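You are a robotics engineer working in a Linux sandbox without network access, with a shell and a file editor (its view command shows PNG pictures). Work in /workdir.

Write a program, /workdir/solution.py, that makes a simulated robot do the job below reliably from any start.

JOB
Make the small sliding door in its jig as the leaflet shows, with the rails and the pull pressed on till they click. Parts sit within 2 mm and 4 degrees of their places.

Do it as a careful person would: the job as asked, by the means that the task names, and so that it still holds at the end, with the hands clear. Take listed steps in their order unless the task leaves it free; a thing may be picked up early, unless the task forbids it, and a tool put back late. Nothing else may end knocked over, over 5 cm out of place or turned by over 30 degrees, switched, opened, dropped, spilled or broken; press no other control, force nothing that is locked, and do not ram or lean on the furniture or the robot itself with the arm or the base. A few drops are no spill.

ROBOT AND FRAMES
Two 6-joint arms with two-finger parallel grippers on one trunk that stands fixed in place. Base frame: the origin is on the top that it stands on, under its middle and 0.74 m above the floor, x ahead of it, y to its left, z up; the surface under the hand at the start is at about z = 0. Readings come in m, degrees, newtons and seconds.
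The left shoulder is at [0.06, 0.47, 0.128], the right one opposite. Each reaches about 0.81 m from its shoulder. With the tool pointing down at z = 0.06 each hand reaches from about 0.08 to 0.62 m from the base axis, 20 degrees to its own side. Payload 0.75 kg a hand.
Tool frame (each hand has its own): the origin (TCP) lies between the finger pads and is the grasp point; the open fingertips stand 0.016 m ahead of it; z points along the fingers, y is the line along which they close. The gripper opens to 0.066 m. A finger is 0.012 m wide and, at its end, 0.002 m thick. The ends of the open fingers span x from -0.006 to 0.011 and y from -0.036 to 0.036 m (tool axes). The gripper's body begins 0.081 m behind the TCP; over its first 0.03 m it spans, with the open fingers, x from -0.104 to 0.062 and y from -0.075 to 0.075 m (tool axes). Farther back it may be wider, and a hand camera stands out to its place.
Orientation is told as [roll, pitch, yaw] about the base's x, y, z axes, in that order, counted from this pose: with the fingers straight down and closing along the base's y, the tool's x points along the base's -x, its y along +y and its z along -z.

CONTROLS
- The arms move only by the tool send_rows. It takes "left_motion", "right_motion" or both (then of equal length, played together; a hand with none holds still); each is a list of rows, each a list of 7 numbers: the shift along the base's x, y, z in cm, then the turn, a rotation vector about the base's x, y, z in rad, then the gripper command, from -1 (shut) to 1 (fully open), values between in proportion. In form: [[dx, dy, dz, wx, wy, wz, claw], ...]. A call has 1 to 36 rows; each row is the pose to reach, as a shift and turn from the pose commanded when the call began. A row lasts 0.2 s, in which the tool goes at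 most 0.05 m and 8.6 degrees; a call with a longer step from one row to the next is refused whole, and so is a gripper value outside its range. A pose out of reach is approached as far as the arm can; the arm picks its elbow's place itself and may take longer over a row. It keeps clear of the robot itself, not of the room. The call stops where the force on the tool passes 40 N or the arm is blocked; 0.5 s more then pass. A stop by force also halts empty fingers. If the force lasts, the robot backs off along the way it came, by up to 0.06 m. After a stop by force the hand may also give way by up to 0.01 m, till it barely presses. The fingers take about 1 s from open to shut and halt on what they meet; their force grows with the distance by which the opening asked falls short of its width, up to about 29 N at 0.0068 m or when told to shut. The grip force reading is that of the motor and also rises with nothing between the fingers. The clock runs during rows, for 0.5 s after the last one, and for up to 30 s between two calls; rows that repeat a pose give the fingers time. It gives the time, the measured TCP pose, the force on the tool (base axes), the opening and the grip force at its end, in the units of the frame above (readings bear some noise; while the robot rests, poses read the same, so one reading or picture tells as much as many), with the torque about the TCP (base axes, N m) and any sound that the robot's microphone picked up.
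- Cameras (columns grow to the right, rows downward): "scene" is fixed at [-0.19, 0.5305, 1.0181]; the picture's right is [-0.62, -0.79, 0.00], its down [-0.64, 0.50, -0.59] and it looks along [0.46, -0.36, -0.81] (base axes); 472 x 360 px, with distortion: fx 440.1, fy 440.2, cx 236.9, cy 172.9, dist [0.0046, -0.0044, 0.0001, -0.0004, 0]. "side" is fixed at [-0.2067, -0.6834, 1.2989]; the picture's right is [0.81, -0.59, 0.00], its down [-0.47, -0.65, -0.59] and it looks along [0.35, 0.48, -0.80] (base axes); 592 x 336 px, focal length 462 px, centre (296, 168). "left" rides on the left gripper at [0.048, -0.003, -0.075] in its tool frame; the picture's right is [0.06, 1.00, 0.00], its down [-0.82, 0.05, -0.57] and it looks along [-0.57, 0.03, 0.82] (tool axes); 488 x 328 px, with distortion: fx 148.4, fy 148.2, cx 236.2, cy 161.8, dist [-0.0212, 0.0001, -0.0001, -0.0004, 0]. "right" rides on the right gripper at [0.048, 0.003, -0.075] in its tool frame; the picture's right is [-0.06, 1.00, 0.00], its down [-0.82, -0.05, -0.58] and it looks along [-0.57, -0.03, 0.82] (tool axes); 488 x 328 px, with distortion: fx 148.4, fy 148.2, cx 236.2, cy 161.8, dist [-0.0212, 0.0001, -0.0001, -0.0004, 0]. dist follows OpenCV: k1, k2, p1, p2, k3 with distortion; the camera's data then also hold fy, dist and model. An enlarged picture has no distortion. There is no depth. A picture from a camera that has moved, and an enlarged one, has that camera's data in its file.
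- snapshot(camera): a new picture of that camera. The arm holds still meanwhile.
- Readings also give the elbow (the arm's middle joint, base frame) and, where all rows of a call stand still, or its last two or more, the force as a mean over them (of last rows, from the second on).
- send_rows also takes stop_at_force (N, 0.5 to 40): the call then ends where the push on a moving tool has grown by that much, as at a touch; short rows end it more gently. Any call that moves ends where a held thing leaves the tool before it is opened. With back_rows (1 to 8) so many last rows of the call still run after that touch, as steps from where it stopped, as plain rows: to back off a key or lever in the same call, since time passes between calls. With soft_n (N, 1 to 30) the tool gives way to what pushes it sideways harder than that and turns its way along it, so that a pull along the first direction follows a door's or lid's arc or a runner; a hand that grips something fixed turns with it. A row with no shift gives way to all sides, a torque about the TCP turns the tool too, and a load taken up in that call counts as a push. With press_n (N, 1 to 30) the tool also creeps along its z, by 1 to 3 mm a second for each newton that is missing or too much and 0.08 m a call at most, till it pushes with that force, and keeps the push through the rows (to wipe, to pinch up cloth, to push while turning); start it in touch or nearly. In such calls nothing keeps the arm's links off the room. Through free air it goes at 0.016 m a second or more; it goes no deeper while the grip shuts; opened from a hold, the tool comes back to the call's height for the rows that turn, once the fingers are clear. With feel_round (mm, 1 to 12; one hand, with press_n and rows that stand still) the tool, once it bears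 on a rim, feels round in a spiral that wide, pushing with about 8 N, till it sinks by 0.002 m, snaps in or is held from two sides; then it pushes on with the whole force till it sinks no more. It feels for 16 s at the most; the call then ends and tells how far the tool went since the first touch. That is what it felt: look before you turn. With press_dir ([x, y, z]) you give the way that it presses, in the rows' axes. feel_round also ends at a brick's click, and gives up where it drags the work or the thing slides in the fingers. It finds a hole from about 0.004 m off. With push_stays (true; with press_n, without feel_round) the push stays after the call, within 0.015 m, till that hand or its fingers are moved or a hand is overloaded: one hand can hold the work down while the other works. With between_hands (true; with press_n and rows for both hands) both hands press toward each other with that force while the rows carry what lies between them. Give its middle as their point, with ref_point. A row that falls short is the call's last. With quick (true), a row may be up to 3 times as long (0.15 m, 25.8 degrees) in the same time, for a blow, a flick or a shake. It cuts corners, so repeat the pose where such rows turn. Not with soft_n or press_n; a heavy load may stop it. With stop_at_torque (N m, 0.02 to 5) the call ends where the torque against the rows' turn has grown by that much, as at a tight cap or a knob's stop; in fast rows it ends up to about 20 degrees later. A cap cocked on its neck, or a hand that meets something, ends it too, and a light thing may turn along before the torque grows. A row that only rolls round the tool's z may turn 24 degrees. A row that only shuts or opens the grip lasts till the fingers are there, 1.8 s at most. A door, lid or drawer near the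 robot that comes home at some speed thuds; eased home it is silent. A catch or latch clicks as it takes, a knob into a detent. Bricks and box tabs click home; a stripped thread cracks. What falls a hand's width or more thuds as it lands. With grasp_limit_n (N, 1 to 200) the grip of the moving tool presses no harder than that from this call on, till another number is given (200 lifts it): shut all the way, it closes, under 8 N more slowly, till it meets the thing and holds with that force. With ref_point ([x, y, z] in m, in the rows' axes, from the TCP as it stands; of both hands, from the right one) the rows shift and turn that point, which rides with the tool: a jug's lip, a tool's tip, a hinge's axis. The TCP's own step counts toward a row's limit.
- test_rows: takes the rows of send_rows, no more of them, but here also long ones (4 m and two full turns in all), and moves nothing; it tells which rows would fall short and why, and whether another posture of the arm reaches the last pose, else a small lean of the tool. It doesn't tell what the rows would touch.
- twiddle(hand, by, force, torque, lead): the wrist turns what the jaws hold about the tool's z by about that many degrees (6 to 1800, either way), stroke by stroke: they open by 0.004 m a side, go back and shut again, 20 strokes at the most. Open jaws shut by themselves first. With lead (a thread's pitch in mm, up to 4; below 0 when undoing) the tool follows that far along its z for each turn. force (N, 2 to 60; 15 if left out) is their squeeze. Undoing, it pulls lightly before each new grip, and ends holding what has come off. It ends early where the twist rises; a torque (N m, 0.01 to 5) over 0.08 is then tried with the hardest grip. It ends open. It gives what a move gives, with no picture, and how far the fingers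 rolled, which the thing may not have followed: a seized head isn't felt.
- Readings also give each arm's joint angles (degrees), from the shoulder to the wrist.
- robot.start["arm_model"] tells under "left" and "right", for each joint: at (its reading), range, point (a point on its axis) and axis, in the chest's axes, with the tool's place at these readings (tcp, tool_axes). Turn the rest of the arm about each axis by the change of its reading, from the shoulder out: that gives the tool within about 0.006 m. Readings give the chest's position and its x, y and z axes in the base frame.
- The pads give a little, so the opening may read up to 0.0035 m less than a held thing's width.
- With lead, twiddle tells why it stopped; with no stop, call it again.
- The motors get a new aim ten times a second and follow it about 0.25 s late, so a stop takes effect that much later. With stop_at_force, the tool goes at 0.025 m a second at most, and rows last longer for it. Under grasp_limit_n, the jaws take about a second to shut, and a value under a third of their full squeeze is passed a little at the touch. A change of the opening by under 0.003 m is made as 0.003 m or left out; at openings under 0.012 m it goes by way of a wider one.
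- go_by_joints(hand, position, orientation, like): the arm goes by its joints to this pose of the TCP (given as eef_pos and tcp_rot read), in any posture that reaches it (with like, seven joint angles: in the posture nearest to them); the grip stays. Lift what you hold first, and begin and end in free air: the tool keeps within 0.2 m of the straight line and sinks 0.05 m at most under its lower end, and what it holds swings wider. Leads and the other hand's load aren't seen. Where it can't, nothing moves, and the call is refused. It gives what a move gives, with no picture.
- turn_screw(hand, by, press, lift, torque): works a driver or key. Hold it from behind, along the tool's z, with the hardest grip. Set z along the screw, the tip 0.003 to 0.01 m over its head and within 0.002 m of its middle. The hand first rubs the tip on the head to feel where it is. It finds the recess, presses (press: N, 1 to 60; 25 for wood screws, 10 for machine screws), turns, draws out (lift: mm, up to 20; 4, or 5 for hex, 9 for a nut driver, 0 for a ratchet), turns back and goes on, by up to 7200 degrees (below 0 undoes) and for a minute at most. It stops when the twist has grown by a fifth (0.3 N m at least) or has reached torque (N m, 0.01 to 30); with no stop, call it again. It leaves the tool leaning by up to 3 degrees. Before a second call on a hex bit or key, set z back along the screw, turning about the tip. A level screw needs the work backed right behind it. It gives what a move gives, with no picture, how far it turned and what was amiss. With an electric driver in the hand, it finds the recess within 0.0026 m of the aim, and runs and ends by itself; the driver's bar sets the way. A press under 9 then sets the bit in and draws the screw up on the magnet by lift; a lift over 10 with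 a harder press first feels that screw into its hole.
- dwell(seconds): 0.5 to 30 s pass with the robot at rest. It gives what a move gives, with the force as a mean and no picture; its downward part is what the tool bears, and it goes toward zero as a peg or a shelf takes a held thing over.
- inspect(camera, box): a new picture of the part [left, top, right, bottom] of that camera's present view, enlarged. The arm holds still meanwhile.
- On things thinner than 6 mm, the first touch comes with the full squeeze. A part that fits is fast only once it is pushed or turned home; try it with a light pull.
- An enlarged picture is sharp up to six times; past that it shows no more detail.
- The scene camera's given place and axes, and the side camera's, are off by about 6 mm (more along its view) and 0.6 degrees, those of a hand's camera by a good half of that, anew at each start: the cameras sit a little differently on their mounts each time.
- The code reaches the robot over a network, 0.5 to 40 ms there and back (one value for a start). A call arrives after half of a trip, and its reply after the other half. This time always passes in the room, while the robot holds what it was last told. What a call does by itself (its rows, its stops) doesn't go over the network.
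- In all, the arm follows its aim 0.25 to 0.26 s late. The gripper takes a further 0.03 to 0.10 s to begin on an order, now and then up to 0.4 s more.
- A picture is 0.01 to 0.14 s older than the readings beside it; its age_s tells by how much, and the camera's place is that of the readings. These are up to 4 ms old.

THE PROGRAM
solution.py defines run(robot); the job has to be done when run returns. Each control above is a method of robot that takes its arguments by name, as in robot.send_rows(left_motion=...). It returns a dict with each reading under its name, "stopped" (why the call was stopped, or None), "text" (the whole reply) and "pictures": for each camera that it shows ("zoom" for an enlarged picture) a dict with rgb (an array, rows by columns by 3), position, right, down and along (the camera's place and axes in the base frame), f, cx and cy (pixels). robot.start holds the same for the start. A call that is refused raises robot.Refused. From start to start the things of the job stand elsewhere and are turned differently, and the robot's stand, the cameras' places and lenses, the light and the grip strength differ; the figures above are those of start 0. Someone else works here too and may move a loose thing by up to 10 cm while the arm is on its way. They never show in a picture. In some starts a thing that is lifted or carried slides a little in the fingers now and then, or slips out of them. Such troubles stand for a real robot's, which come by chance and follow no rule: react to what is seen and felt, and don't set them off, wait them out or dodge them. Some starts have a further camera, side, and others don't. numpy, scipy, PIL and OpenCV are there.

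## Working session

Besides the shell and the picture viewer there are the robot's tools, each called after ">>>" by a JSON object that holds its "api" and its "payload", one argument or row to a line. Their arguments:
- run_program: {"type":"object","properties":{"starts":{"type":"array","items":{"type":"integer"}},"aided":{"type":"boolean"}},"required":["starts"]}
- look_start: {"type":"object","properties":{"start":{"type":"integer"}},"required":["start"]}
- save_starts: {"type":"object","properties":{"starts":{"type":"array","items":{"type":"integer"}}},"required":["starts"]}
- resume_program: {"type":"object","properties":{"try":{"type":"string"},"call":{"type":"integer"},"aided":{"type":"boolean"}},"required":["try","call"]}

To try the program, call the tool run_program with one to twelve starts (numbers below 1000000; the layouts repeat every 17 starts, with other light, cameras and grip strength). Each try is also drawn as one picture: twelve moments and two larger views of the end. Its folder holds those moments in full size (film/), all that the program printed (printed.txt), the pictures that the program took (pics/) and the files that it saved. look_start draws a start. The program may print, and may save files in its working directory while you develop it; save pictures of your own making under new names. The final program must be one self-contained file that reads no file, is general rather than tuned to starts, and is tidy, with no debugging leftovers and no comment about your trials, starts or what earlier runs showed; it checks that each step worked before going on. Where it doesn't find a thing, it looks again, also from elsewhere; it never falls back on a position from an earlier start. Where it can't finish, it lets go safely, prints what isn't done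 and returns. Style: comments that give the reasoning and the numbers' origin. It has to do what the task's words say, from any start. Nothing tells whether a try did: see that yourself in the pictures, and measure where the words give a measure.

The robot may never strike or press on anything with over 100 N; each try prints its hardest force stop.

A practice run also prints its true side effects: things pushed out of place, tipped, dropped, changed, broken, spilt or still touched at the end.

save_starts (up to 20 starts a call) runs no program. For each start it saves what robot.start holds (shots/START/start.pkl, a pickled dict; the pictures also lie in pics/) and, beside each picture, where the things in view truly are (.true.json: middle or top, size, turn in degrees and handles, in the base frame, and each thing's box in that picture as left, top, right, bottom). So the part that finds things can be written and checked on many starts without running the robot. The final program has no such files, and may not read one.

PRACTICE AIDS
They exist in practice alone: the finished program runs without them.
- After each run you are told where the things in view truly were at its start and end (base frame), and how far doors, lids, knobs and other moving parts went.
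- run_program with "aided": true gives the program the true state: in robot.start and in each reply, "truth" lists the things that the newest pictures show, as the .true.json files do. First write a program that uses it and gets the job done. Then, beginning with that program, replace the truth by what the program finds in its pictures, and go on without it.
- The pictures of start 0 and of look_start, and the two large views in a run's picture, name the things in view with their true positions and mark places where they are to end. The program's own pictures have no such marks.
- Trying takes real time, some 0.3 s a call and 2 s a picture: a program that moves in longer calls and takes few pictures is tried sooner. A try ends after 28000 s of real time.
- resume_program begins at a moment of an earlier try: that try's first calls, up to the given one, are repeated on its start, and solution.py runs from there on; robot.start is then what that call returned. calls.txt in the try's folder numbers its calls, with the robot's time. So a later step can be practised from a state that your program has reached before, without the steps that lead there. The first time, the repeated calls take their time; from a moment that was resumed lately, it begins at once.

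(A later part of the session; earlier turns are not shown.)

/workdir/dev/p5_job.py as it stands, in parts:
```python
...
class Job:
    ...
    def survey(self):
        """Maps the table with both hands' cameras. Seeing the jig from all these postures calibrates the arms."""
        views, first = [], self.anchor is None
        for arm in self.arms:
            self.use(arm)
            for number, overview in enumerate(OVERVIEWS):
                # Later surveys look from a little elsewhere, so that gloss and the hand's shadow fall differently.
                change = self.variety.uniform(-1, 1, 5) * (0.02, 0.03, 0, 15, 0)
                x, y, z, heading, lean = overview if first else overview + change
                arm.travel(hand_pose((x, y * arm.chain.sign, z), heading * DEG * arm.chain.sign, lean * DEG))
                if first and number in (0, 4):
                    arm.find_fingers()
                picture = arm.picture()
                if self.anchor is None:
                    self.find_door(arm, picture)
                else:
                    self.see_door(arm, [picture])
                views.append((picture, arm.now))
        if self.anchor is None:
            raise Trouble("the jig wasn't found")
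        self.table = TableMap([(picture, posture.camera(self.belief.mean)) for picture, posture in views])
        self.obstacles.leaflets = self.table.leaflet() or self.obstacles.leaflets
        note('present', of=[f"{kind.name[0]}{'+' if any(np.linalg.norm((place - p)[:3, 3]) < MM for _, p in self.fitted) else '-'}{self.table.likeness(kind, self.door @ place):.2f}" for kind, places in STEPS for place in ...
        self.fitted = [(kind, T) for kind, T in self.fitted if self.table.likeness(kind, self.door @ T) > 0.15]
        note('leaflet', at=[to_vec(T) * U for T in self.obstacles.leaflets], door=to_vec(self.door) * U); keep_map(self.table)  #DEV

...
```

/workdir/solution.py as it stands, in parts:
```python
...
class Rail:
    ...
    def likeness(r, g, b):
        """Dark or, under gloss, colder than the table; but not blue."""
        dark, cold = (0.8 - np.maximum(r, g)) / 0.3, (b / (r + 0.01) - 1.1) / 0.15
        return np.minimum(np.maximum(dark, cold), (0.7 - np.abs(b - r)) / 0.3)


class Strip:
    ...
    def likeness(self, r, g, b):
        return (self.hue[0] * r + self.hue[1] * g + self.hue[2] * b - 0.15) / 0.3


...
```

```bash
cd /workdir/dev; cat p4_arm.py
```

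```text
# ---------------------------------------------------------------- moving an arm

FULL_STRETCH = 0.597  # from shoulder to wrist; the straight arm gives 0.606
TRAVEL_Z = 0.06  # for the lowest point: 3 cm over the finished door, less the centimetre that the arm hangs low
TOUCH = 8  # N of downward push; the joints' friction alone reads as up to 5
IN_GRIP = 22  # N; pushed harder, a held rail would slide in the fingers
FIRM = 33  # N; a fit takes up to 25, and the arm stops by itself at 40
PLAY = spread(0.7, 0.2)  # the part of the tool's error that changes from posture to posture


class Trouble(Exception):
    """A step didn't go as planned."""


class NotThere(Trouble):
    """A close look doesn't show the part."""


class Obstacles:
    """What stands taller than the parts: the robot's mast and bases, the leaflet, and the walls round the table."""

    def __init__(self):
        self.bases, self.leaflets = [], []

    def distance(self, points):
        x, y, z = np.moveaxis(points, -1, 0)
        gaps = [np.hypot(x, y) - np.where(z < 0.08, 0.05, 0.03), 0.68 - x, 0.66 - np.abs(y)]
        gaps += [np.hypot(x - base[0], y - base[1]) - 0.085 for base in self.bases]
        for T in self.leaflets:
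            x, y, z = np.moveaxis(carry(inv(T), points), -1, 0)
            before_face = z * np.sin(25 * DEG) - x * np.cos(25 * DEG)  # it leans back by more than that
            gaps.append(np.max([before_face, np.abs(y) - LEAFLET[1] / 2, z - LEAFLET[2]], 0))
        return np.min(gaps, 0)

    def room(self, tools, balls):
        """For each tool pose, the least gap to the balls (x, y, z, radius) that ride with the tool."""
        return np.min(self.distance(np.array([carry(T, balls[:, :3]) for T in tools])) - balls[:, 3], -1)


class Arm:
    """One arm. Goals are true poses; `aim` is the commanded pose, in the terms of the readings."""

    def __init__(self, robot, side, belief, obstacles):
        self.robot, self.side, self.belief, self.obstacles = robot, side, belief, obstacles
        self.chain = Chain(robot.start["arm_model"][side], robot.start["chest position"])
        obstacles.bases.append(self.chain.shoulder)
        self.load = None
        self.now = Posture(side, self.chain, robot.start)
        self.chain.mount = inv(self.now.read) @ Picture(robot.start["pictures"][side]).given
        self.aim, self.claw, self.parked = self.now.read, 1.0, False
        self.clicked, self.clicks = False, 0  # whether the present part has clicked, and how many parts have in all
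        # The tool lies 2 to 6 degrees from where it is read. That is put down to offsets and sag of the joints.
        about_shoulder = adjoint(pose(self.chain.shoulder))
        doubts = {"joints": np.diag((np.array([0.8, 1, 1, 2.5, 2, 3]) * DEG) ** 2), "sag": np.eye(6) * (1.5 * DEG) ** 2,
                  "stand": about_shoulder @ spread(2.5, 0.3) @ about_shoulder.T, "play": PLAY,
                  "mount": spread([2.5, 2.5, 5], 0.35)}
        self.names = [(side, name) for name in doubts]
        for name, cov in zip(self.names, doubts.values()):
            belief.renew(name, cov)

    @property
    def tool(self):
        return self.now.tool(self.belief.mean)

    @property
    def camera(self):
        return self.now.camera(self.belief.mean)

    def rows(self, path):
        units = (100, 100, 100, 1, 1, 1)  # cm and rad
        return {self.side + "_motion": [[*map(float, gap(T, self.aim) * units), self.claw] for T in path]}

    def call(self, control, **arguments):
        try:
            reply = getattr(self.robot, control)(**arguments)
        except self.robot.Refused as refusal:
            raise Trouble(f"the robot refused {control}: {refusal}")
        heard = str(reply.get("heard"))
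        if "snap" in heard or "click" in heard:  # the part now belongs to the door and mustn't be carried off
            self.clicked, self.clicks, self.load = True, self.clicks + 1, None
        if "pop" in heard:  # a part has come off again
            self.clicked, self.clicks = False, self.clicks - 1
        return reply

    def send(self, path, **options):
        """Plays a list of aims; tells whether the call ran to its end."""
        reply = self.call("send_rows", **self.rows(path), **options)
        before, self.now = self.now, Posture(self.side, self.chain, reply)
        # After a stop or a row out of reach, the robot counts on from where the tool is.
        self.aim = self.now.read if reply["stopped"] or "out of reach" in reply["text"] else path[-1]
        self.parked = False
        travel = np.linalg.norm(self.now.angles - before.angles)
        self.belief.renew((self.side, "play"), PLAY, keep=np.exp(-travel / (60 * DEG)))
        if self.load and self.now.opening < self.load.kind.size[1]:
            name, self.load = self.load.kind.name, None
            raise Trouble(f"the {name} slipped out of the fingers")
        return not reply["stopped"]

    def grip(self, opening):
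        self.claw = float(2 * opening / FULL_OPENING - 1)
        self.send([self.aim] * 3)

    def holds(self, width):
        return -5 * MM < self.now.opening - width < 2 * MM  # the pads give by up to 3.5 mm

    def reachable(self, goal):
        """The goal, drawn in toward the shoulder as far as need be."""
        arm = carry(goal, WRIST) - self.chain.shoulder
        share = np.sqrt(FULL_STRETCH ** 2 - arm[2] ** 2) / np.linalg.norm(arm[:2])
        return shifted(goal, arm * (1, 1, 0) * min(0, share - 1))

    def aim_for(self, goal):
        """The reading at which the tool would truly be at the goal."""
        mean = self.belief.mean
        goal = inv(from_vec(mean[self.side, "stand"])) @ self.reachable(goal)
        angles = self.chain.inverse(goal)
        errors = mean[self.side, "joints"] + mean[self.side, "sag"] * self.chain.jacobian(angles)[2]
        return self.chain.swing(angles, -errors) @ goal

    def way(self, start, end, step, turn_step):
        """Aims along a straight line, turning the way round that the last joint allows."""
        turn = sum(sign * (self.chain.bearing(T) + self.chain.roll(T)) for sign, T in ((1, end), (-1, start)))
        shift, tilt = np.split(gap(shifted(end, 0, (0, 0, -turn)), start), 2)
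        count = int(max(np.linalg.norm(shift) / step, (abs(turn) + np.linalg.norm(tilt)) / turn_step)) + 1
        shares = np.r_[np.arange(0.5, count) / count, 1]
        return [shifted(shifted(start, s * shift, s * tilt), 0, (0, 0, s * turn)) for s in shares]

    def allows(self, goal, room):
        """Whether the robot would let the tool come down to this goal, with that much room all round the last 4 cm."""
        around = [shifted(goal, shift) for shift in itertools.product((-room, room), (-room, room), (0.04, 0))]
        last = [self.aim_for(T) for T in (around if room else [goal])]
        path = self.way(self.aim, self.aim_for(raised(goal, 0.06)), 1.0, 60 * DEG)
        reply = self.call("test_rows", **self.rows(path + last))
        note('test', n=len(path), room=room, reply=reply["text"][:600].replace('\n', ' '))  #DEV
        return not any(f"row {len(path) + 1 + n}:" in reply["text"] for n in range(len(last)))

    def move(self, goal, step=0.03):
        """Goes straight to a goal in free air and comes to rest."""
        end = self.aim_for(goal)
        for _ in range(4):  # a call takes 36 rows at most
            path = self.way(self.aim, end, step, 7 * DEG)
            if not self.send(path[:24] + path[:24][-1:]):
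                raise Trouble(f"the {self.side} arm was stopped on its way")
            if len(path) <= 24:
                break
        # The aim is only reckoned, so it is drawn toward the reading; that keeps errors from adding up.
        self.aim = shifted(self.aim, *np.split(0.25 * gap(self.now.read, self.aim), 2))

    def aloft(self, tool):
        """The pose, raised till fingertips and load are at travelling height even if they droop by 2 degrees."""
        points = np.r_[[TIP], carry(self.load.held, corners(self.load.kind))] if self.load else TIP[None]
        lowest = np.min(carry(tool, points)[:, 2] - 2 * DEG * np.linalg.norm(points, axis=1))
        return raised(tool, max(0, TRAVEL_Z - lowest))

    def rise(self):
        """Goes up to travelling height; a load within 4 cm of something is drawn away from it, lest it rub."""
        def room(tool):
            return min(0.04, self.obstacles.distance(carry(tool @ self.load.held, corners(self.load.kind))).min())

        goal = self.aloft(self.tool)
        if goal[2, 3] > self.tool[2, 3] + 0.02:
            goals = [shifted(goal, (x, y, 0)) for x, y in itertools.product((0, -0.015, 0.015), repeat=2)]
            self.move(max(goals, key=room) if self.load else goal, step=0.015)

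    def risk(self, route):
        """Grows steeply as the hand or its load comes within 5 cm of something along a route, a little with length."""
        balls = HAND_BALLS
        if self.load:
            outline = np.concatenate([corners(self.load.kind) * (share, 1, 1) for share in (1 / 3, 1)])
            balls = np.r_[balls, np.c_[carry(self.load.held, outline), np.zeros(8)]]
        tools = [T for start, end in zip(route, route[1:]) for T in self.way(start, end, 0.03, 10 * DEG)]
        return np.sum((np.maximum(0.05 - self.obstacles.room(tools, balls), 0) / 0.02) ** 4) + 0.03 * len(tools)

    def travel(self, goal):
        """Up, across and down to the goal; across by way of the free middle of the table if that is safer."""
        self.rise()
        start, end = self.tool, self.reachable(self.aloft(goal))
        routes = [[start, end]]
        if self.risk(routes[0]) > 1:
            for x, y in itertools.product((0.22, 0.29, 0.36), (0.05, 0.15, 0.25, 0.35, 0.45)):
                via = np.array([x, y * self.chain.sign, max(start[2, 3], end[2, 3])])
                unturned, turned = (shifted(T, via - T[:3, 3]) for T in (start, end))
                routes += [[start, *middle, end] for middle in ([unturned], [turned], [unturned, turned])]
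        route = min(routes, key=self.risk)
        if len(routes) > 1: note('route', straight=self.risk(routes[0]), best=self.risk(route), via=[T[:3, 3] * 1000 for T in route])  #DEV
        for T in route[1:]:
            self.move(T)
        if goal[2, 3] < end[2, 3]:
            self.move(goal, step=0.01)

    def park(self):
        if not self.parked:
            self.travel(hand_pose((0.30, self.chain.shoulder[1], 0.25), 0))
            self.parked = True

    def nudge(self, step, point=np.eye(4), rows=1):
        """Shifts and turns the aim about a frame that rides with the tool."""
        step = np.asarray(step, float)
        return self.send([shifted(self.aim @ point, *np.split(step * (i + 1) / rows, 2)) @ inv(point)
                          for i in range(rows)])

    def steer(self, goal, point=np.eye(4), within=2 * MM):
        """Eases a frame that rides with the tool down to its goal; tells whether it got there without a touch.

        The joints stick until the aim is some millimetres ahead, so each step adds a share of what is missing.
        """
        limit = np.repeat([3 * MM, DEG], 3)
        for steps in range(50):
            miss = gap(goal, self.tool @ point)
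            aside = np.linalg.norm(miss * (1, 1, 0, 0.1, 0.1, 0.1))
            note('steer', miss=miss * U, push=self.now.push, lag=gap(self.now.read, self.aim) * U)  #DEV
            if aside < within * max(1, steps / 15) and miss[2] > -0.6 * MM:
                return True
            step = np.clip(miss * (0.7, 0.7, 0.5, 0.4, 0.4, 0.6), -limit, limit)
            if self.now.push > TOUCH or not self.nudge(step, point):
                break
        return False

    def over(self, goal, height):
        """The pose from which the shoulder alone swings a frame down by this height to its goal."""
        arm = goal[:3, 3] - self.chain.shoulder
        turn = np.cross(arm, (0, 0, height)) / np.sum(arm[:2] ** 2)
        return shifted(goal, np.cross(turn, arm), turn)

    def bend(self, turns):
        return self.send([self.chain.swing(self.now.angles, turns) @ self.aim])

    def align(self, goal, point, lever, within):
        """Turns the wrist's joints till the shoulder alone would land the frame on its goal."""
        lag = gap(self.now.read, self.aim)[:2]
        for steps in range(30):
            J = self.chain.jacobian(self.now.angles + self.belief.mean[self.side, "joints"])[:, [1, 3, 4, 5]]
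            J[:3] += np.cross(J[3:].T, self.tool[:3, :3] @ point[:3, 3]).T
            turns = np.linalg.solve(J[[0, 1, 2, 5]], gap(goal, self.tool @ point)[[0, 1, 2, 5]])[1:]
            moves = J[:, 1:].T * turns[:, None] * (1, 1, 0, 0, 0, lever)
            note('align', aside=moves.sum(0)[[0, 1, 5]] * 1000, turns=turns / DEG * 10, miss=gap(goal, self.tool @ point) * U)  #DEV
            if np.linalg.norm(moves.sum(0)) < within * (1 + steps / 15):
                break
            if np.linalg.norm(gap(self.now.read, self.aim)[:2] - lag) > 0.01:
                raise Trouble(f"the {self.side} hand is caught on something")
            turns *= np.linalg.norm(moves, axis=1) > within / 2
            self.bend(np.r_[0, 0, 0, np.clip(0.7 * turns, -0.5 * DEG, 0.5 * DEG)])

    def sink(self, height, point, force=TOUCH):
        """Lowers a frame by the shoulder alone to a height, or till it pushes with that force or something clicks."""
        for _ in range(60):
            left = (self.tool @ point)[2, 3] - height
            note('sink', left=left * 1000, at=to_vec(self.tool @ point) * U, F=self.now.force, push=self.now.push, k=self.clicked)  #DEV
            if left < 0.5 * MM or self.clicked or self.now.push > force or np.linalg.norm(self.now.force) > FIRM:
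                return
            if not self.dip(np.clip(left, MM, 2 * MM)):
                return

    def feel(self, reach_mm, needless):
        """Feels round, pushing lightly, till what is under the tool drops into its place."""
        if not needless():
            self.ease()  # a part that only jams drops in as soon as the push is off
        if not needless():
            self.send([self.aim] * 3, press_n=12, feel_round=reach_mm, press_dir=[0, 0, -1])
            note('felt', F=self.now.force, k=self.clicked)  #DEV
            # A search that finds nothing leaves the commanded pose centimetres off, and only the force tells where.
            self.ease()
            self.aim = self.now.read

    def ease(self):
        """Takes the push and the sideways strain off; else the hand would jump on letting go, and take things along."""
        for _ in range(30):
            aside = np.linalg.norm(self.now.force[:2])
            if aside > max(4.5, 0.6 * self.now.push):  # a push from the shoulder slants by up to 30 degrees anyway
                note('relax', F=self.now.force, push=self.now.push, at=self.tool[:3, 3] * 1000)  #DEV
                self.nudge([*self.now.force[:2] / aside * 3 * MM, 0, 0, 0, 0])
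            elif self.now.push > 4:
                self.dip(-2 * MM)
            else:
                return

    def back_off(self):
        """Leaves the work the way the hand came down on it."""
        self.ease()
        self.dip(-0.015)
        self.rise()

    def drag(self, shift):
        """Draws the tool along what it touches, pushing with 5 to 10 N."""
        start, length = self.tool[:3, 3], np.linalg.norm(shift)
        for _ in range(5 + int(length / (1.5 * MM))):
            note('drag', went=(self.tool[:3, 3] - start) * 1000, want=shift * 1000, push=self.now.push)  #DEV
            if (self.tool[:3, 3] - start) @ shift > length ** 2:
                return
            lift = np.clip(self.now.push - 7.5, -3, 3) * 0.5 * MM
            self.nudge([*shift[:2] / length * 1.5 * MM, lift, 0, 0, 0])

    def dip(self, depth):
        return self.bend(np.eye(6)[1] * depth / -self.now.levers[1])

    def picture(self, box=None):
        if box is None:
            picture = Picture(self.call("snapshot", camera=self.side)["pictures"][self.side])
        else:
            picture = Picture(self.call("inspect", camera=self.side, box=box)["pictures"]["zoom"])
        blank_fingers(picture, inv(self.tool) @ self.camera, self.now.opening)
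        return picture

    def pictures(self):
        """The band behind and before the fingers at twice the size, and the whole view."""
        return [self.picture(box) for box in ([114, 0, 358, 164], [114, 150, 358, 314], None)]

    def find_fingers(self):
        """Learns how the camera sits on the hand."""
        def seen(mean):
            return inv(self.now.camera(mean)) @ self.now.tool(mean)

        picture = self.picture([110, 100, 370, 275])
        picture.blind[:] = 0
        fit = Fit([picture], lambda eye: (finger_edges(self.now.opening), {}), *self.belief.predict(seen, self.names))
        if fit.share() > 0.6:
            self.belief.update(seen, self.names, fit)
```

```bash
cd /workdir/dev; python3 - <<'E'
s=open('p5_job.py').read()
a='''        self.fitted = [(kind, T) for kind, T in self.fitted if self.table.likeness(kind, self.door @ T) > 0.15]
'''
b='''        # A part in its place covers most of it with its colour; shadows and neighbours cover a fifth at most.
        self.fitted = [(kind, T) for kind, T in self.fitted if self.table.likeness(kind, self.door @ T) > 0.3]
'''
if a in s: s=s.replace(a,b); open('p5_job.py','w').write(s)
print(b in s)
E
bash build.sh; python3 -c "import ast;ast.parse(open('/workdir/solution.py').read())"; cat build.sh; cat /workdir/S; cat /workdir/L; cat feels.py
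```

```text
True
1853 ../solution.py
#!/bin/bash
cd /workdir/dev
if [ "$1" = final ]; then cat p[1-9]_*.py | grep -v '#DEV' > ../solution.py; else cat p[1-9]_*.py $1 rec2.py > ../solution.py; fi
python -m py_compile ../solution.py && wc -l ../solution.py
#!/usr/bin/env python
"""S RUNNO : one line per start, and the setbacks"""
import sys,glob,re
for d in sorted(glob.glob(f'/workdir/runs/{sys.argv[1]}_*'),key=lambda d:int(d.split('start')[1])):
    n=int(d.split('start')[1]);p=[l for l in open(d+'/printed.txt').read().split('\n') if l]
    try: L=open(d+'/log.txt').read().split('\n')
    except OSError: L=[]
    print(n,f'(L{n%17})',open(d+'/calls.txt').read().split('\n')[-2][:16],'picks',sum(' gripped ' in l for l in L),'felt',sum(' felt ' in l for l in L),'settle',sum(' settle ' in l for l in L),'|',p[-1][:80] if p else '')
    for l in ([l for l in L if 'TROUBLE' in l or ('TEXT' in l and 'stopped' in l and 'first touch' not in l) or 'REFUSED' in l] if L else p[:-1])[:7]: print('    ',l[:130])
#!/bin/bash
# L run [pattern-to-drop]; N=max lines, W=width, K=keep pattern
grep -Ev "${2:- steer | fit .*good=True| seen | test | sink | align | held }" /workdir/runs/${1/_/_start}/log.txt | grep -v 'TEXT text=stops so far: [0-9]*, the hardest at [0-9]* N$' | grep -E "${K:-.}" | sed 's/ t[0-9]* / /' | cut -c1-${W:-170} | head -${N:-45}
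import sys,pickle,glob,numpy as np,re,collections
I=lambda v,s=1:str(np.round(np.array(v)*s).astype(int).tolist()).replace(' ','')
T=collections.Counter();rel=[]
for d in sorted(sum((glob.glob(f'/workdir/runs/{r}*') for r in sys.argv[1:]),[])):
    f=open(d+'/log.pkl','rb');L=[]
    while True:
        try: n,k,r=pickle.load(f)
        except Exception: break
        if isinstance(r,dict): r['pictures']=0
        if not n.startswith('note'): L.append((n,k,r))
    out=[]
    for c,(n,k,r) in enumerate(L):
        if n!='send_rows': continue
        a='left' if 'left_motion' in k else 'right'
        if 'feel_round' in k:
            t=re.sub(r'[-0-9.]+','#',' '.join(l for l in r['text'].split('\n') if not l.startswith(('left','chest','truth','right','time'))).replace('right','').replace('left',''));T[t]+=1
            out.append(f"{c}:{list(T).index(t)}{I(r[a+'_wrist_force'])}")
        p=L[c-1][2]
        if a+'_width' in p and .008<r[a+'_width']-p[a+'_width']<.02: rel.append((round(1000*np.linalg.norm(np.subtract(r[a+'_eef_pos'],p[a+'_eef_pos'])[:2]),1),round(np.linalg.norm(p[a+'_wrist_force'][:2]),1),d[-12:],c))
    if out: print(d[14:].replace('start',''),*out)
for i,(t,n) in enumerate(T.items()): print(i,n,t)
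a=np.array([x[:2] for x in rel]);print('release jump/force pct',np.percentile(a,[50,90,99],axis=0).tolist());print([(float(a),float(b),c,d) for a,b,c,d in sorted(rel)[-6:]])
```

>>> {"api": "run_program", "payload": {
  "starts": [118,103,121,122,123,124,125,126,127,128,129,130],
  "aided": true
}}

```text
start 118: the program ran to its end; ended at 787 s after 883 calls; force stops 0; side effects: none; picture: runs/030_start118/film.png
truly, at the start (base frame, m): red blossom strip middle [0.226, 0.449, 0.018], turned -82.0 degrees; blue wave strip middle [0.225, -0.248, 0.018], turned -88.0 degrees; long black rail middle [0.057, 0.204, 0.006], turned 135.0 degrees; short black rail middle [0.427, 0.01, 0.006], turned -45.0 degrees; long black rail middle [0.363, 0.45, 0.006], turned 74.0 degrees; short black rail middle [0.371, -0.195, 0.006], turned 119.0 degrees; brass pull middle [0.083, -0.198, 0.007], turned -10.0 degrees; strip rest middle [0.226, 0.449, 0.008], turned -84.0 degrees; door leaflet middle [0.608, 0.159, 0.133], turned -93.0 degrees
truly, at the end (base frame, m): red blossom strip middle [0.308, 0.071, 0.016], turned -90.0 degrees; blue wave strip middle [0.252, 0.071, 0.016], turned -90.0 degrees; long black rail middle [0.218, 0.071, 0.024], turned 90.0 degrees; short black rail middle [0.28, 0.211, 0.024], turned -90.0 degrees; long black rail middle [0.342, 0.071, 0.024], turned 90.0 degrees; short black rail middle [0.28, -0.069, 0.024], turned 90.0 degrees; brass pull middle [0.28, 0.166, 0.015], turned -32.0 degrees; strip rest middle [0.226, 0.449, 0.008], turned -84.0 degrees; strip rest middle [0.225, -0.248, 0.008], turned -86.0 degrees
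The door is assembled.

start 103: the program ran to its end; ended at 969 s after 1132 calls; force stops 0; side effects: none; picture: runs/030_start103/film.png
truly, at the start (base frame, m): red blossom strip middle [0.114, 0.226, 0.018], turned -88.0 degrees; blue wave strip middle [0.291, -0.388, 0.018], turned -78.0 degrees; long black rail middle [0.264, 0.304, 0.006], turned -86.0 degrees; short black rail middle [0.039, -0.248, 0.006], turned 104.0 degrees; long black rail middle [0.348, 0.336, 0.006], turned 91.0 degrees; short black rail middle [0.169, -0.264, 0.006], turned 89.0 degrees; brass pull middle [0.071, -0.337, 0.007], turned 95.0 degrees; sliding door core middle [0.231, -0.08, 0.015], turned -90.0 degrees; door leaflet middle [0.535, -0.062, 0.133], turned -83.0 degrees; strip rest middle [0.114, 0.226, 0.008], turned -89.0 degrees
truly, at the end (base frame, m): red blossom strip middle [0.258, -0.08, 0.016], turned -90.0 degrees; blue wave strip middle [0.201, -0.079, 0.016], turned -90.0 degrees; long black rail middle [0.292, -0.08, 0.024], turned -90.0 degrees; short black rail middle [0.23, -0.22, 0.024], turned 90.0 degrees; long black rail middle [0.168, -0.08, 0.024], turned 90.0 degrees; short black rail middle [0.23, 0.06, 0.024], turned 90.0 degrees; brass pull middle [0.23, 0.015, 0.015], turned 92.0 degrees; strip rest middle [0.291, -0.388, 0.008], turned -76.0 degrees; strip rest middle [0.114, 0.226, 0.008], turned -89.0 degrees
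The door is assembled.

start 121: the program ran to its end; ended at 814 s after 950 calls; force stops 0; side effects: none; picture: runs/030_start121/film.png
truly, at the start (base frame, m): red blossom strip middle [0.259, 0.303, 0.018], turned -101.0 degrees; blue wave strip middle [0.255, -0.351, 0.018], turned -101.0 degrees; long black rail middle [0.453, 0.152, 0.006], turned 88.0 degrees; short black rail middle [0.443, -0.205, 0.006], turned -88.0 degrees; long black rail middle [0.348, 0.321, 0.006], turned -87.0 degrees; short black rail middle [0.092, -0.316, 0.006], turned -124.0 degrees; brass pull middle [0.509, -0.358, 0.007], turned 72.0 degrees; sliding door core middle [0.281, -0.03, 0.015], turned -90.0 degrees; strip rest middle [0.259, 0.303, 0.008], turned -102.0 degrees; door leaflet middle [0.609, 0.091, 0.133], turned -91.0 degrees; strip rest middle [0.255, -0.351, 0.008], turned -100.0 degrees
truly, at the end (base frame, m): red blossom strip middle [0.309, -0.029, 0.016], turned -90.0 degrees; blue wave strip middle [0.251, -0.029, 0.016], turned -90.0 degrees; long black rail middle [0.218, -0.029, 0.024], turned 90.0 degrees; short black rail middle [0.28, -0.169, 0.024], turned -90.0 degrees; long black rail middle [0.342, -0.029, 0.024], turned -90.0 degrees; short black rail middle [0.28, 0.111, 0.024], turned -90.0 degrees; brass pull middle [0.28, 0.066, 0.015], turned 108.0 degrees; strip rest middle [0.255, -0.351, 0.008], turned -100.0 degrees; strip rest middle [0.259, 0.303, 0.008], turned -102.0 degrees
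The door is assembled.

start 122: the program ran to its end; ended at 1870 s after 1781 calls; force stops 0; side effects: none; picture: runs/030_start122/film.png
truly, at the start (base frame, m): red blossom strip middle [0.098, 0.188, 0.018], turned -108.0 degrees; blue wave strip middle [0.228, -0.374, 0.018], turned -74.0 degrees; long black rail middle [0.442, 0.304, 0.006], turned 93.0 degrees; short black rail middle [0.431, -0.005, 0.006], turned 21.0 degrees; long black rail middle [0.288, 0.341, 0.006], turned 115.0 degrees; short black rail middle [0.389, -0.361, 0.006], turned -166.0 degrees; brass pull middle [0.363, -0.484, 0.007], turned 69.0 degrees; sliding door core middle [0.281, -0.03, 0.015], turned -90.0 degrees; door leaflet middle [0.59, 0.013, 0.133], turned -91.0 degrees; strip rest middle [0.228, -0.374, 0.008], turned -72.0 degrees
truly, at the end (base frame, m): red blossom strip middle [0.309, -0.031, 0.016], turned -90.0 degrees; blue wave strip middle [0.253, -0.03, 0.016], turned -90.0 degrees; long black rail middle [0.219, -0.031, 0.024], turned 90.0 degrees; short black rail middle [0.281, 0.11, 0.024], turned 90.0 degrees; long black rail middle [0.343, -0.03, 0.024], turned 90.0 degrees; short black rail middle [0.282, -0.17, 0.024], turned -89.0 degrees; brass pull middle [0.302, 0.07, 0.025], turned -158.0 degrees; strip rest middle [0.228, -0.374, 0.008], turned -72.0 degrees; strip rest middle [0.098, 0.188, 0.008], turned -109.0 degrees
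Setback: the red strip slipped out of the fingers.
Setback: the long rail slipped out of the fingers.
Setback: the pull slipped out of the fingers.
Setback: the pull slipped out of the fingers.
Setback: the pull isn't where it was expected.
Setback: the pull isn't where it was expected.
Setback: the pull isn't where it was expected.
Setback: the fingers can't get down beside the pull.
Setback: no pull was found within reach.
Setback: no pull was found within reach.
Not done: pull.

start 123: the program ran to its end; ended at 1097 s after 1259 calls; force stops 0; side effects: none; picture: runs/030_start123/film.png
truly, at the start (base frame, m): red blossom strip middle [0.245, 0.454, 0.018], turned -91.0 degrees; blue wave strip middle [0.177, -0.295, 0.018], turned -71.0 degrees; long black rail middle [0.35, 0.445, 0.006], turned -74.0 degrees; short black rail middle [0.317, -0.205, 0.006], turned -166.0 degrees; long black rail middle [0.131, 0.106, 0.006], turned 83.0 degrees; short black rail middle [0.419, -0.235, 0.006], turned 36.0 degrees; brass pull middle [0.355, -0.384, 0.007], turned 107.0 degrees; sliding door core middle [0.281, 0.07, 0.015], turned -90.0 degrees; door leaflet middle [0.571, 0.057, 0.133], turned -96.0 degrees
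truly, at the end (base frame, m): red blossom strip middle [0.309, 0.071, 0.016], turned -90.0 degrees; blue wave strip middle [0.252, 0.071, 0.016], turned -90.0 degrees; long black rail middle [0.342, 0.071, 0.024], turned -90.0 degrees; short black rail middle [0.28, 0.211, 0.024], turned -90.0 degrees; long black rail middle [0.218, 0.071, 0.024], turned 90.0 degrees; short black rail middle [0.281, -0.069, 0.024], turned 90.0 degrees; brass pull middle [0.28, 0.166, 0.015], turned 145.0 degrees; strip rest middle [0.245, 0.454, 0.008], turned -92.0 degrees; strip rest middle [0.177, -0.295, 0.008], turned -70.0 degrees
Setback: the red strip slipped out of the fingers.
The door is assembled.

start 124: the program ran to its end; ended at 898 s after 842 calls; force stops 0; side effects: none; picture: runs/030_start124/film.png
truly, at the start (base frame, m): red blossom strip middle [0.084, 0.168, 0.018], turned -90.0 degrees; blue wave strip middle [0.214, -0.417, 0.018], turned -89.0 degrees; long black rail middle [0.181, 0.288, 0.006], turned -105.0 degrees; short black rail middle [0.341, -0.399, 0.006], turned 145.0 degrees; long black rail middle [0.389, 0.248, 0.006], turned -101.0 degrees; short black rail middle [0.087, -0.201, 0.006], turned -45.0 degrees; brass pull middle [0.437, -0.45, 0.007], turned 81.0 degrees; sliding door core middle [0.281, -0.08, 0.015], turned -90.0 degrees; door leaflet middle [0.553, -0.165, 0.133], turned -86.0 degrees; strip rest middle [0.084, 0.168, 0.008], turned -92.0 degrees; strip rest middle [0.214, -0.417, 0.008], turned -88.0 degrees
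truly, at the end (base frame, m): red blossom strip middle [0.084, 0.168, 0.018], turned -90.0 degrees; blue wave strip middle [0.213, -0.418, 0.018], turned -90.0 degrees; long black rail middle [0.181, 0.288, 0.006], turned -105.0 degrees; short black rail middle [0.341, -0.399, 0.006], turned 145.0 degrees; long black rail middle [0.389, 0.248, 0.006], turned -101.0 degrees; short black rail middle [0.087, -0.201, 0.006], turned -45.0 degrees; brass pull middle [0.437, -0.45, 0.007], turned 81.0 degrees; door leaflet middle [0.553, -0.165, 0.133], turned -86.0 degrees
Setback: the right arm was stopped on its way.
Setback: the hand can't get over the blue strip.
Setback: the hand can't get over the blue strip.
Setback: the hand can't get over the blue strip.
Setback: the fingers can't get down beside the blue strip.
Setback: the hand can't get over the blue strip.
Setback: the hand can't get over the blue strip.
Setback: the hand can't get over the blue strip.
Not done: blue strip, red strip, long rail, long rail, short rail, short rail, pull.

start 125: the program ran to its end; ended at 1906 s after 1877 calls; force stops 0; side effects: none; picture: runs/030_start125/film.png
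truly, at the start (base frame, m): red blossom strip middle [0.107, 0.244, 0.018], turned -117.0 degrees; blue wave strip middle [0.228, -0.307, 0.018], turned -94.0 degrees; long black rail middle [0.289, 0.369, 0.006], turned -94.0 degrees; short black rail middle [0.381, -0.177, 0.006], turned -100.0 degrees; long black rail middle [0.365, 0.363, 0.006], turned -80.0 degrees; short black rail middle [0.393, -0.279, 0.006], turned -164.0 degrees; brass pull middle [0.091, -0.1, 0.007], turned 177.0 degrees; sliding door core middle [0.281, 0.02, 0.015], turned -90.0 degrees; door leaflet middle [0.561, 0.084, 0.133], turned -81.0 degrees
truly, at the end (base frame, m): red blossom strip middle [0.31, 0.019, 0.016], turned -90.0 degrees; blue wave strip middle [0.253, 0.019, 0.016], turned -90.0 degrees; long black rail middle [0.219, 0.019, 0.024], turned -90.0 degrees; short black rail middle [0.281, -0.121, 0.024], turned -90.0 degrees; long black rail middle [0.343, 0.019, 0.024], turned -90.0 degrees; short black rail middle [0.281, 0.159, 0.024], turned -90.0 degrees; brass pull middle [0.25, 0.106, 0.025], turned 169.0 degrees; strip rest middle [0.228, -0.306, 0.008], turned -92.0 degrees; strip rest middle [0.107, 0.244, 0.008], turned -118.0 degrees
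Setback: the pull slipped out of the fingers.
Setback: the pull isn't where it was expected.
Setback: the robot refused test_rows: row 11 goes too far.
Setback: the pull slipped out of the fingers.
Setback: no pull was found within reach.
Setback: the pull slipped out of the fingers.
Setback: the pull isn't where it was expected.
Setback: the fingers can't get down beside the pull.
Not done: pull.

start 126: the program ran to its end; ended at 1081 s after 1132 calls; force stops 0; side effects: none; picture: runs/030_start126/film.png
truly, at the start (base frame, m): red blossom strip middle [0.235, 0.401, 0.018], turned -95.0 degrees; blue wave strip middle [0.222, -0.251, 0.018], turned -92.0 degrees; long black rail middle [0.107, 0.168, 0.006], turned 74.0 degrees; short black rail middle [0.339, -0.147, 0.006], turned -151.0 degrees; long black rail middle [0.499, 0.413, 0.006], turned -146.0 degrees; short black rail middle [0.429, -0.189, 0.006], turned 9.0 degrees; brass pull middle [0.096, -0.171, 0.007], turned 68.0 degrees; strip rest middle [0.235, 0.401, 0.008], turned -97.0 degrees; strip rest middle [0.222, -0.251, 0.008], turned -91.0 degrees; sliding door core middle [0.281, 0.07, 0.015], turned -90.0 degrees
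truly, at the end (base frame, m): red blossom strip middle [0.309, 0.07, 0.016], turned -90.0 degrees; blue wave strip middle [0.251, 0.069, 0.016], turned -90.0 degrees; long black rail middle [0.342, 0.07, 0.024], turned 90.0 degrees; short black rail middle [0.28, -0.07, 0.024], turned -90.0 degrees; long black rail middle [0.218, 0.07, 0.024], turned 90.0 degrees; short black rail middle [0.28, 0.21, 0.024], turned 90.0 degrees; brass pull middle [0.28, 0.165, 0.015], turned 64.0 degrees; strip rest middle [0.235, 0.401, 0.008], turned -97.0 degrees; strip rest middle [0.222, -0.251, 0.008], turned -91.0 degrees
Setback: the blue strip slipped out of the fingers.
Setback: the long rail has moved.
Setback: the long rail slipped out of the fingers.
The door is assembled.

start 127: the program ran to its end; ended at 758 s after 856 calls; force stops 0; side effects: none; picture: runs/030_start127/film.png
truly, at the start (base frame, m): red blossom strip middle [0.135, 0.221, 0.018], turned -86.0 degrees; blue wave strip middle [0.221, -0.365, 0.018], turned -91.0 degrees; long black rail middle [0.283, 0.365, 0.006], turned -92.0 degrees; short black rail middle [0.141, -0.22, 0.006], turned -3.0 degrees; long black rail middle [0.407, 0.308, 0.006], turned -93.0 degrees; short black rail middle [0.34, -0.367, 0.006], turned -124.0 degrees; brass pull middle [0.321, -0.462, 0.007], turned -39.0 degrees; sliding door core middle [0.281, -0.03, 0.015], turned -90.0 degrees; door leaflet middle [0.58, 0.014, 0.133], turned -99.0 degrees; strip rest middle [0.221, -0.365, 0.008], turned -90.0 degrees
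truly, at the end (base frame, m): red blossom strip middle [0.309, -0.03, 0.016], turned -90.0 degrees; blue wave strip middle [0.251, -0.029, 0.016], turned -90.0 degrees; long black rail middle [0.218, -0.03, 0.024], turned -90.0 degrees; short black rail middle [0.28, 0.111, 0.024], turned 90.0 degrees; long black rail middle [0.342, -0.029, 0.024], turned -90.0 degrees; short black rail middle [0.281, -0.169, 0.024], turned -90.0 degrees; brass pull middle [0.28, 0.066, 0.015], turned -120.0 degrees; strip rest middle [0.221, -0.365, 0.008], turned -90.0 degrees; strip rest middle [0.135, 0.221, 0.008], turned -87.0 degrees
The door is assembled.

start 128: the program ran to its end; ended at 900 s after 1018 calls; force stops 0; side effects: none; picture: runs/030_start128/film.png
truly, at the start (base frame, m): red blossom strip middle [0.137, 0.25, 0.018], turned -99.0 degrees; blue wave strip middle [0.108, -0.23, 0.018], turned -68.0 degrees; long black rail middle [0.434, 0.218, 0.006], turned 105.0 degrees; short black rail middle [0.452, -0.133, 0.006], turned 5.0 degrees; long black rail middle [0.322, 0.338, 0.006], turned -80.0 degrees; short black rail middle [0.298, -0.308, 0.006], turned 30.0 degrees; brass pull middle [0.283, -0.401, 0.007], turned 72.0 degrees; sliding door core middle [0.281, -0.03, 0.015], turned -90.0 degrees; door leaflet middle [0.618, -0.027, 0.133], turned -91.0 degrees; strip rest middle [0.108, -0.23, 0.008], turned -67.0 degrees
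truly, at the end (base frame, m): red blossom strip middle [0.309, -0.03, 0.016], turned -90.0 degrees; blue wave strip middle [0.252, -0.03, 0.016], turned -90.0 degrees; long black rail middle [0.342, -0.029, 0.024], turned 90.0 degrees; short black rail middle [0.28, 0.11, 0.024], turned 90.0 degrees; long black rail middle [0.218, -0.03, 0.024], turned -90.0 degrees; short black rail middle [0.281, -0.17, 0.024], turned 90.0 degrees; brass pull middle [0.28, 0.065, 0.015], turned 21.0 degrees; strip rest middle [0.137, 0.25, 0.008], turned -101.0 degrees; strip rest middle [0.108, -0.23, 0.008], turned -67.0 degrees
The door is assembled.

start 129: the program ran to its end; ended at 1080 s after 1187 calls; force stops 0; side effects: none; picture: runs/030_start129/film.png
truly, at the start (base frame, m): red blossom strip middle [0.292, 0.421, 0.018], turned -103.0 degrees; blue wave strip middle [0.109, -0.194, 0.018], turned -116.0 degrees; long black rail middle [0.11, 0.161, 0.006], turned -84.0 degrees; short black rail middle [0.33, -0.172, 0.006], turned 94.0 degrees; long black rail middle [0.432, 0.356, 0.006], turned -75.0 degrees; short black rail middle [0.432, 0.001, 0.006], turned 142.0 degrees; brass pull middle [0.346, -0.291, 0.007], turned -121.0 degrees; strip rest middle [0.292, 0.421, 0.008], turned -104.0 degrees; sliding door core middle [0.281, 0.07, 0.015], turned -90.0 degrees; door leaflet middle [0.619, 0.086, 0.133], turned -91.0 degrees; strip rest middle [0.109, -0.194, 0.008], turned -115.0 degrees
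truly, at the end (base frame, m): red blossom strip middle [0.308, 0.07, 0.016], turned -90.0 degrees; blue wave strip middle [0.251, 0.069, 0.016], turned -90.0 degrees; long black rail middle [0.218, 0.07, 0.024], turned -90.0 degrees; short black rail middle [0.28, -0.07, 0.024], turned 90.0 degrees; long black rail middle [0.342, 0.07, 0.024], turned -90.0 degrees; short black rail middle [0.28, 0.21, 0.024], turned -90.0 degrees; brass pull middle [0.28, 0.165, 0.015], turned -99.0 degrees; strip rest middle [0.292, 0.421, 0.008], turned -104.0 degrees; strip rest middle [0.109, -0.194, 0.008], turned -115.0 degrees
Setback: the long rail slipped out of the fingers.
The door is assembled.

start 130: the program ran to its end; ended at 972 s after 1068 calls; force stops 0; side effects: none; picture: runs/030_start130/film.png
truly, at the start (base frame, m): red blossom strip middle [0.109, 0.189, 0.018], turned -96.0 degrees; blue wave strip middle [0.222, -0.366, 0.018], turned -91.0 degrees; long black rail middle [0.282, 0.307, 0.006], turned -91.0 degrees; short black rail middle [0.34, -0.395, 0.006], turned -81.0 degrees; long black rail middle [0.414, 0.223, 0.006], turned -98.0 degrees; short black rail middle [0.062, -0.203, 0.006], turned -161.0 degrees; brass pull middle [0.502, -0.273, 0.007], turned 37.0 degrees; sliding door core middle [0.281, -0.03, 0.015], turned -90.0 degrees; door leaflet middle [0.62, 0.001, 0.133], turned -90.0 degrees; strip rest middle [0.222, -0.366, 0.008], turned -89.0 degrees
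truly, at the end (base frame, m): red blossom strip middle [0.309, -0.031, 0.016], turned -90.0 degrees; blue wave strip middle [0.251, -0.031, 0.016], turned -90.0 degrees; long black rail middle [0.342, -0.031, 0.024], turned -90.0 degrees; short black rail middle [0.28, -0.171, 0.024], turned -90.0 degrees; long black rail middle [0.218, -0.031, 0.024], turned -90.0 degrees; short black rail middle [0.28, 0.109, 0.024], turned -90.0 degrees; brass pull middle [0.28, 0.064, 0.015], turned -100.0 degrees; strip rest middle [0.222, -0.366, 0.008], turned -89.0 degrees; strip rest middle [0.109, 0.189, 0.008], turned -98.0 degrees
Setback: the long rail slipped out of the fingers.
The door is assembled.
```

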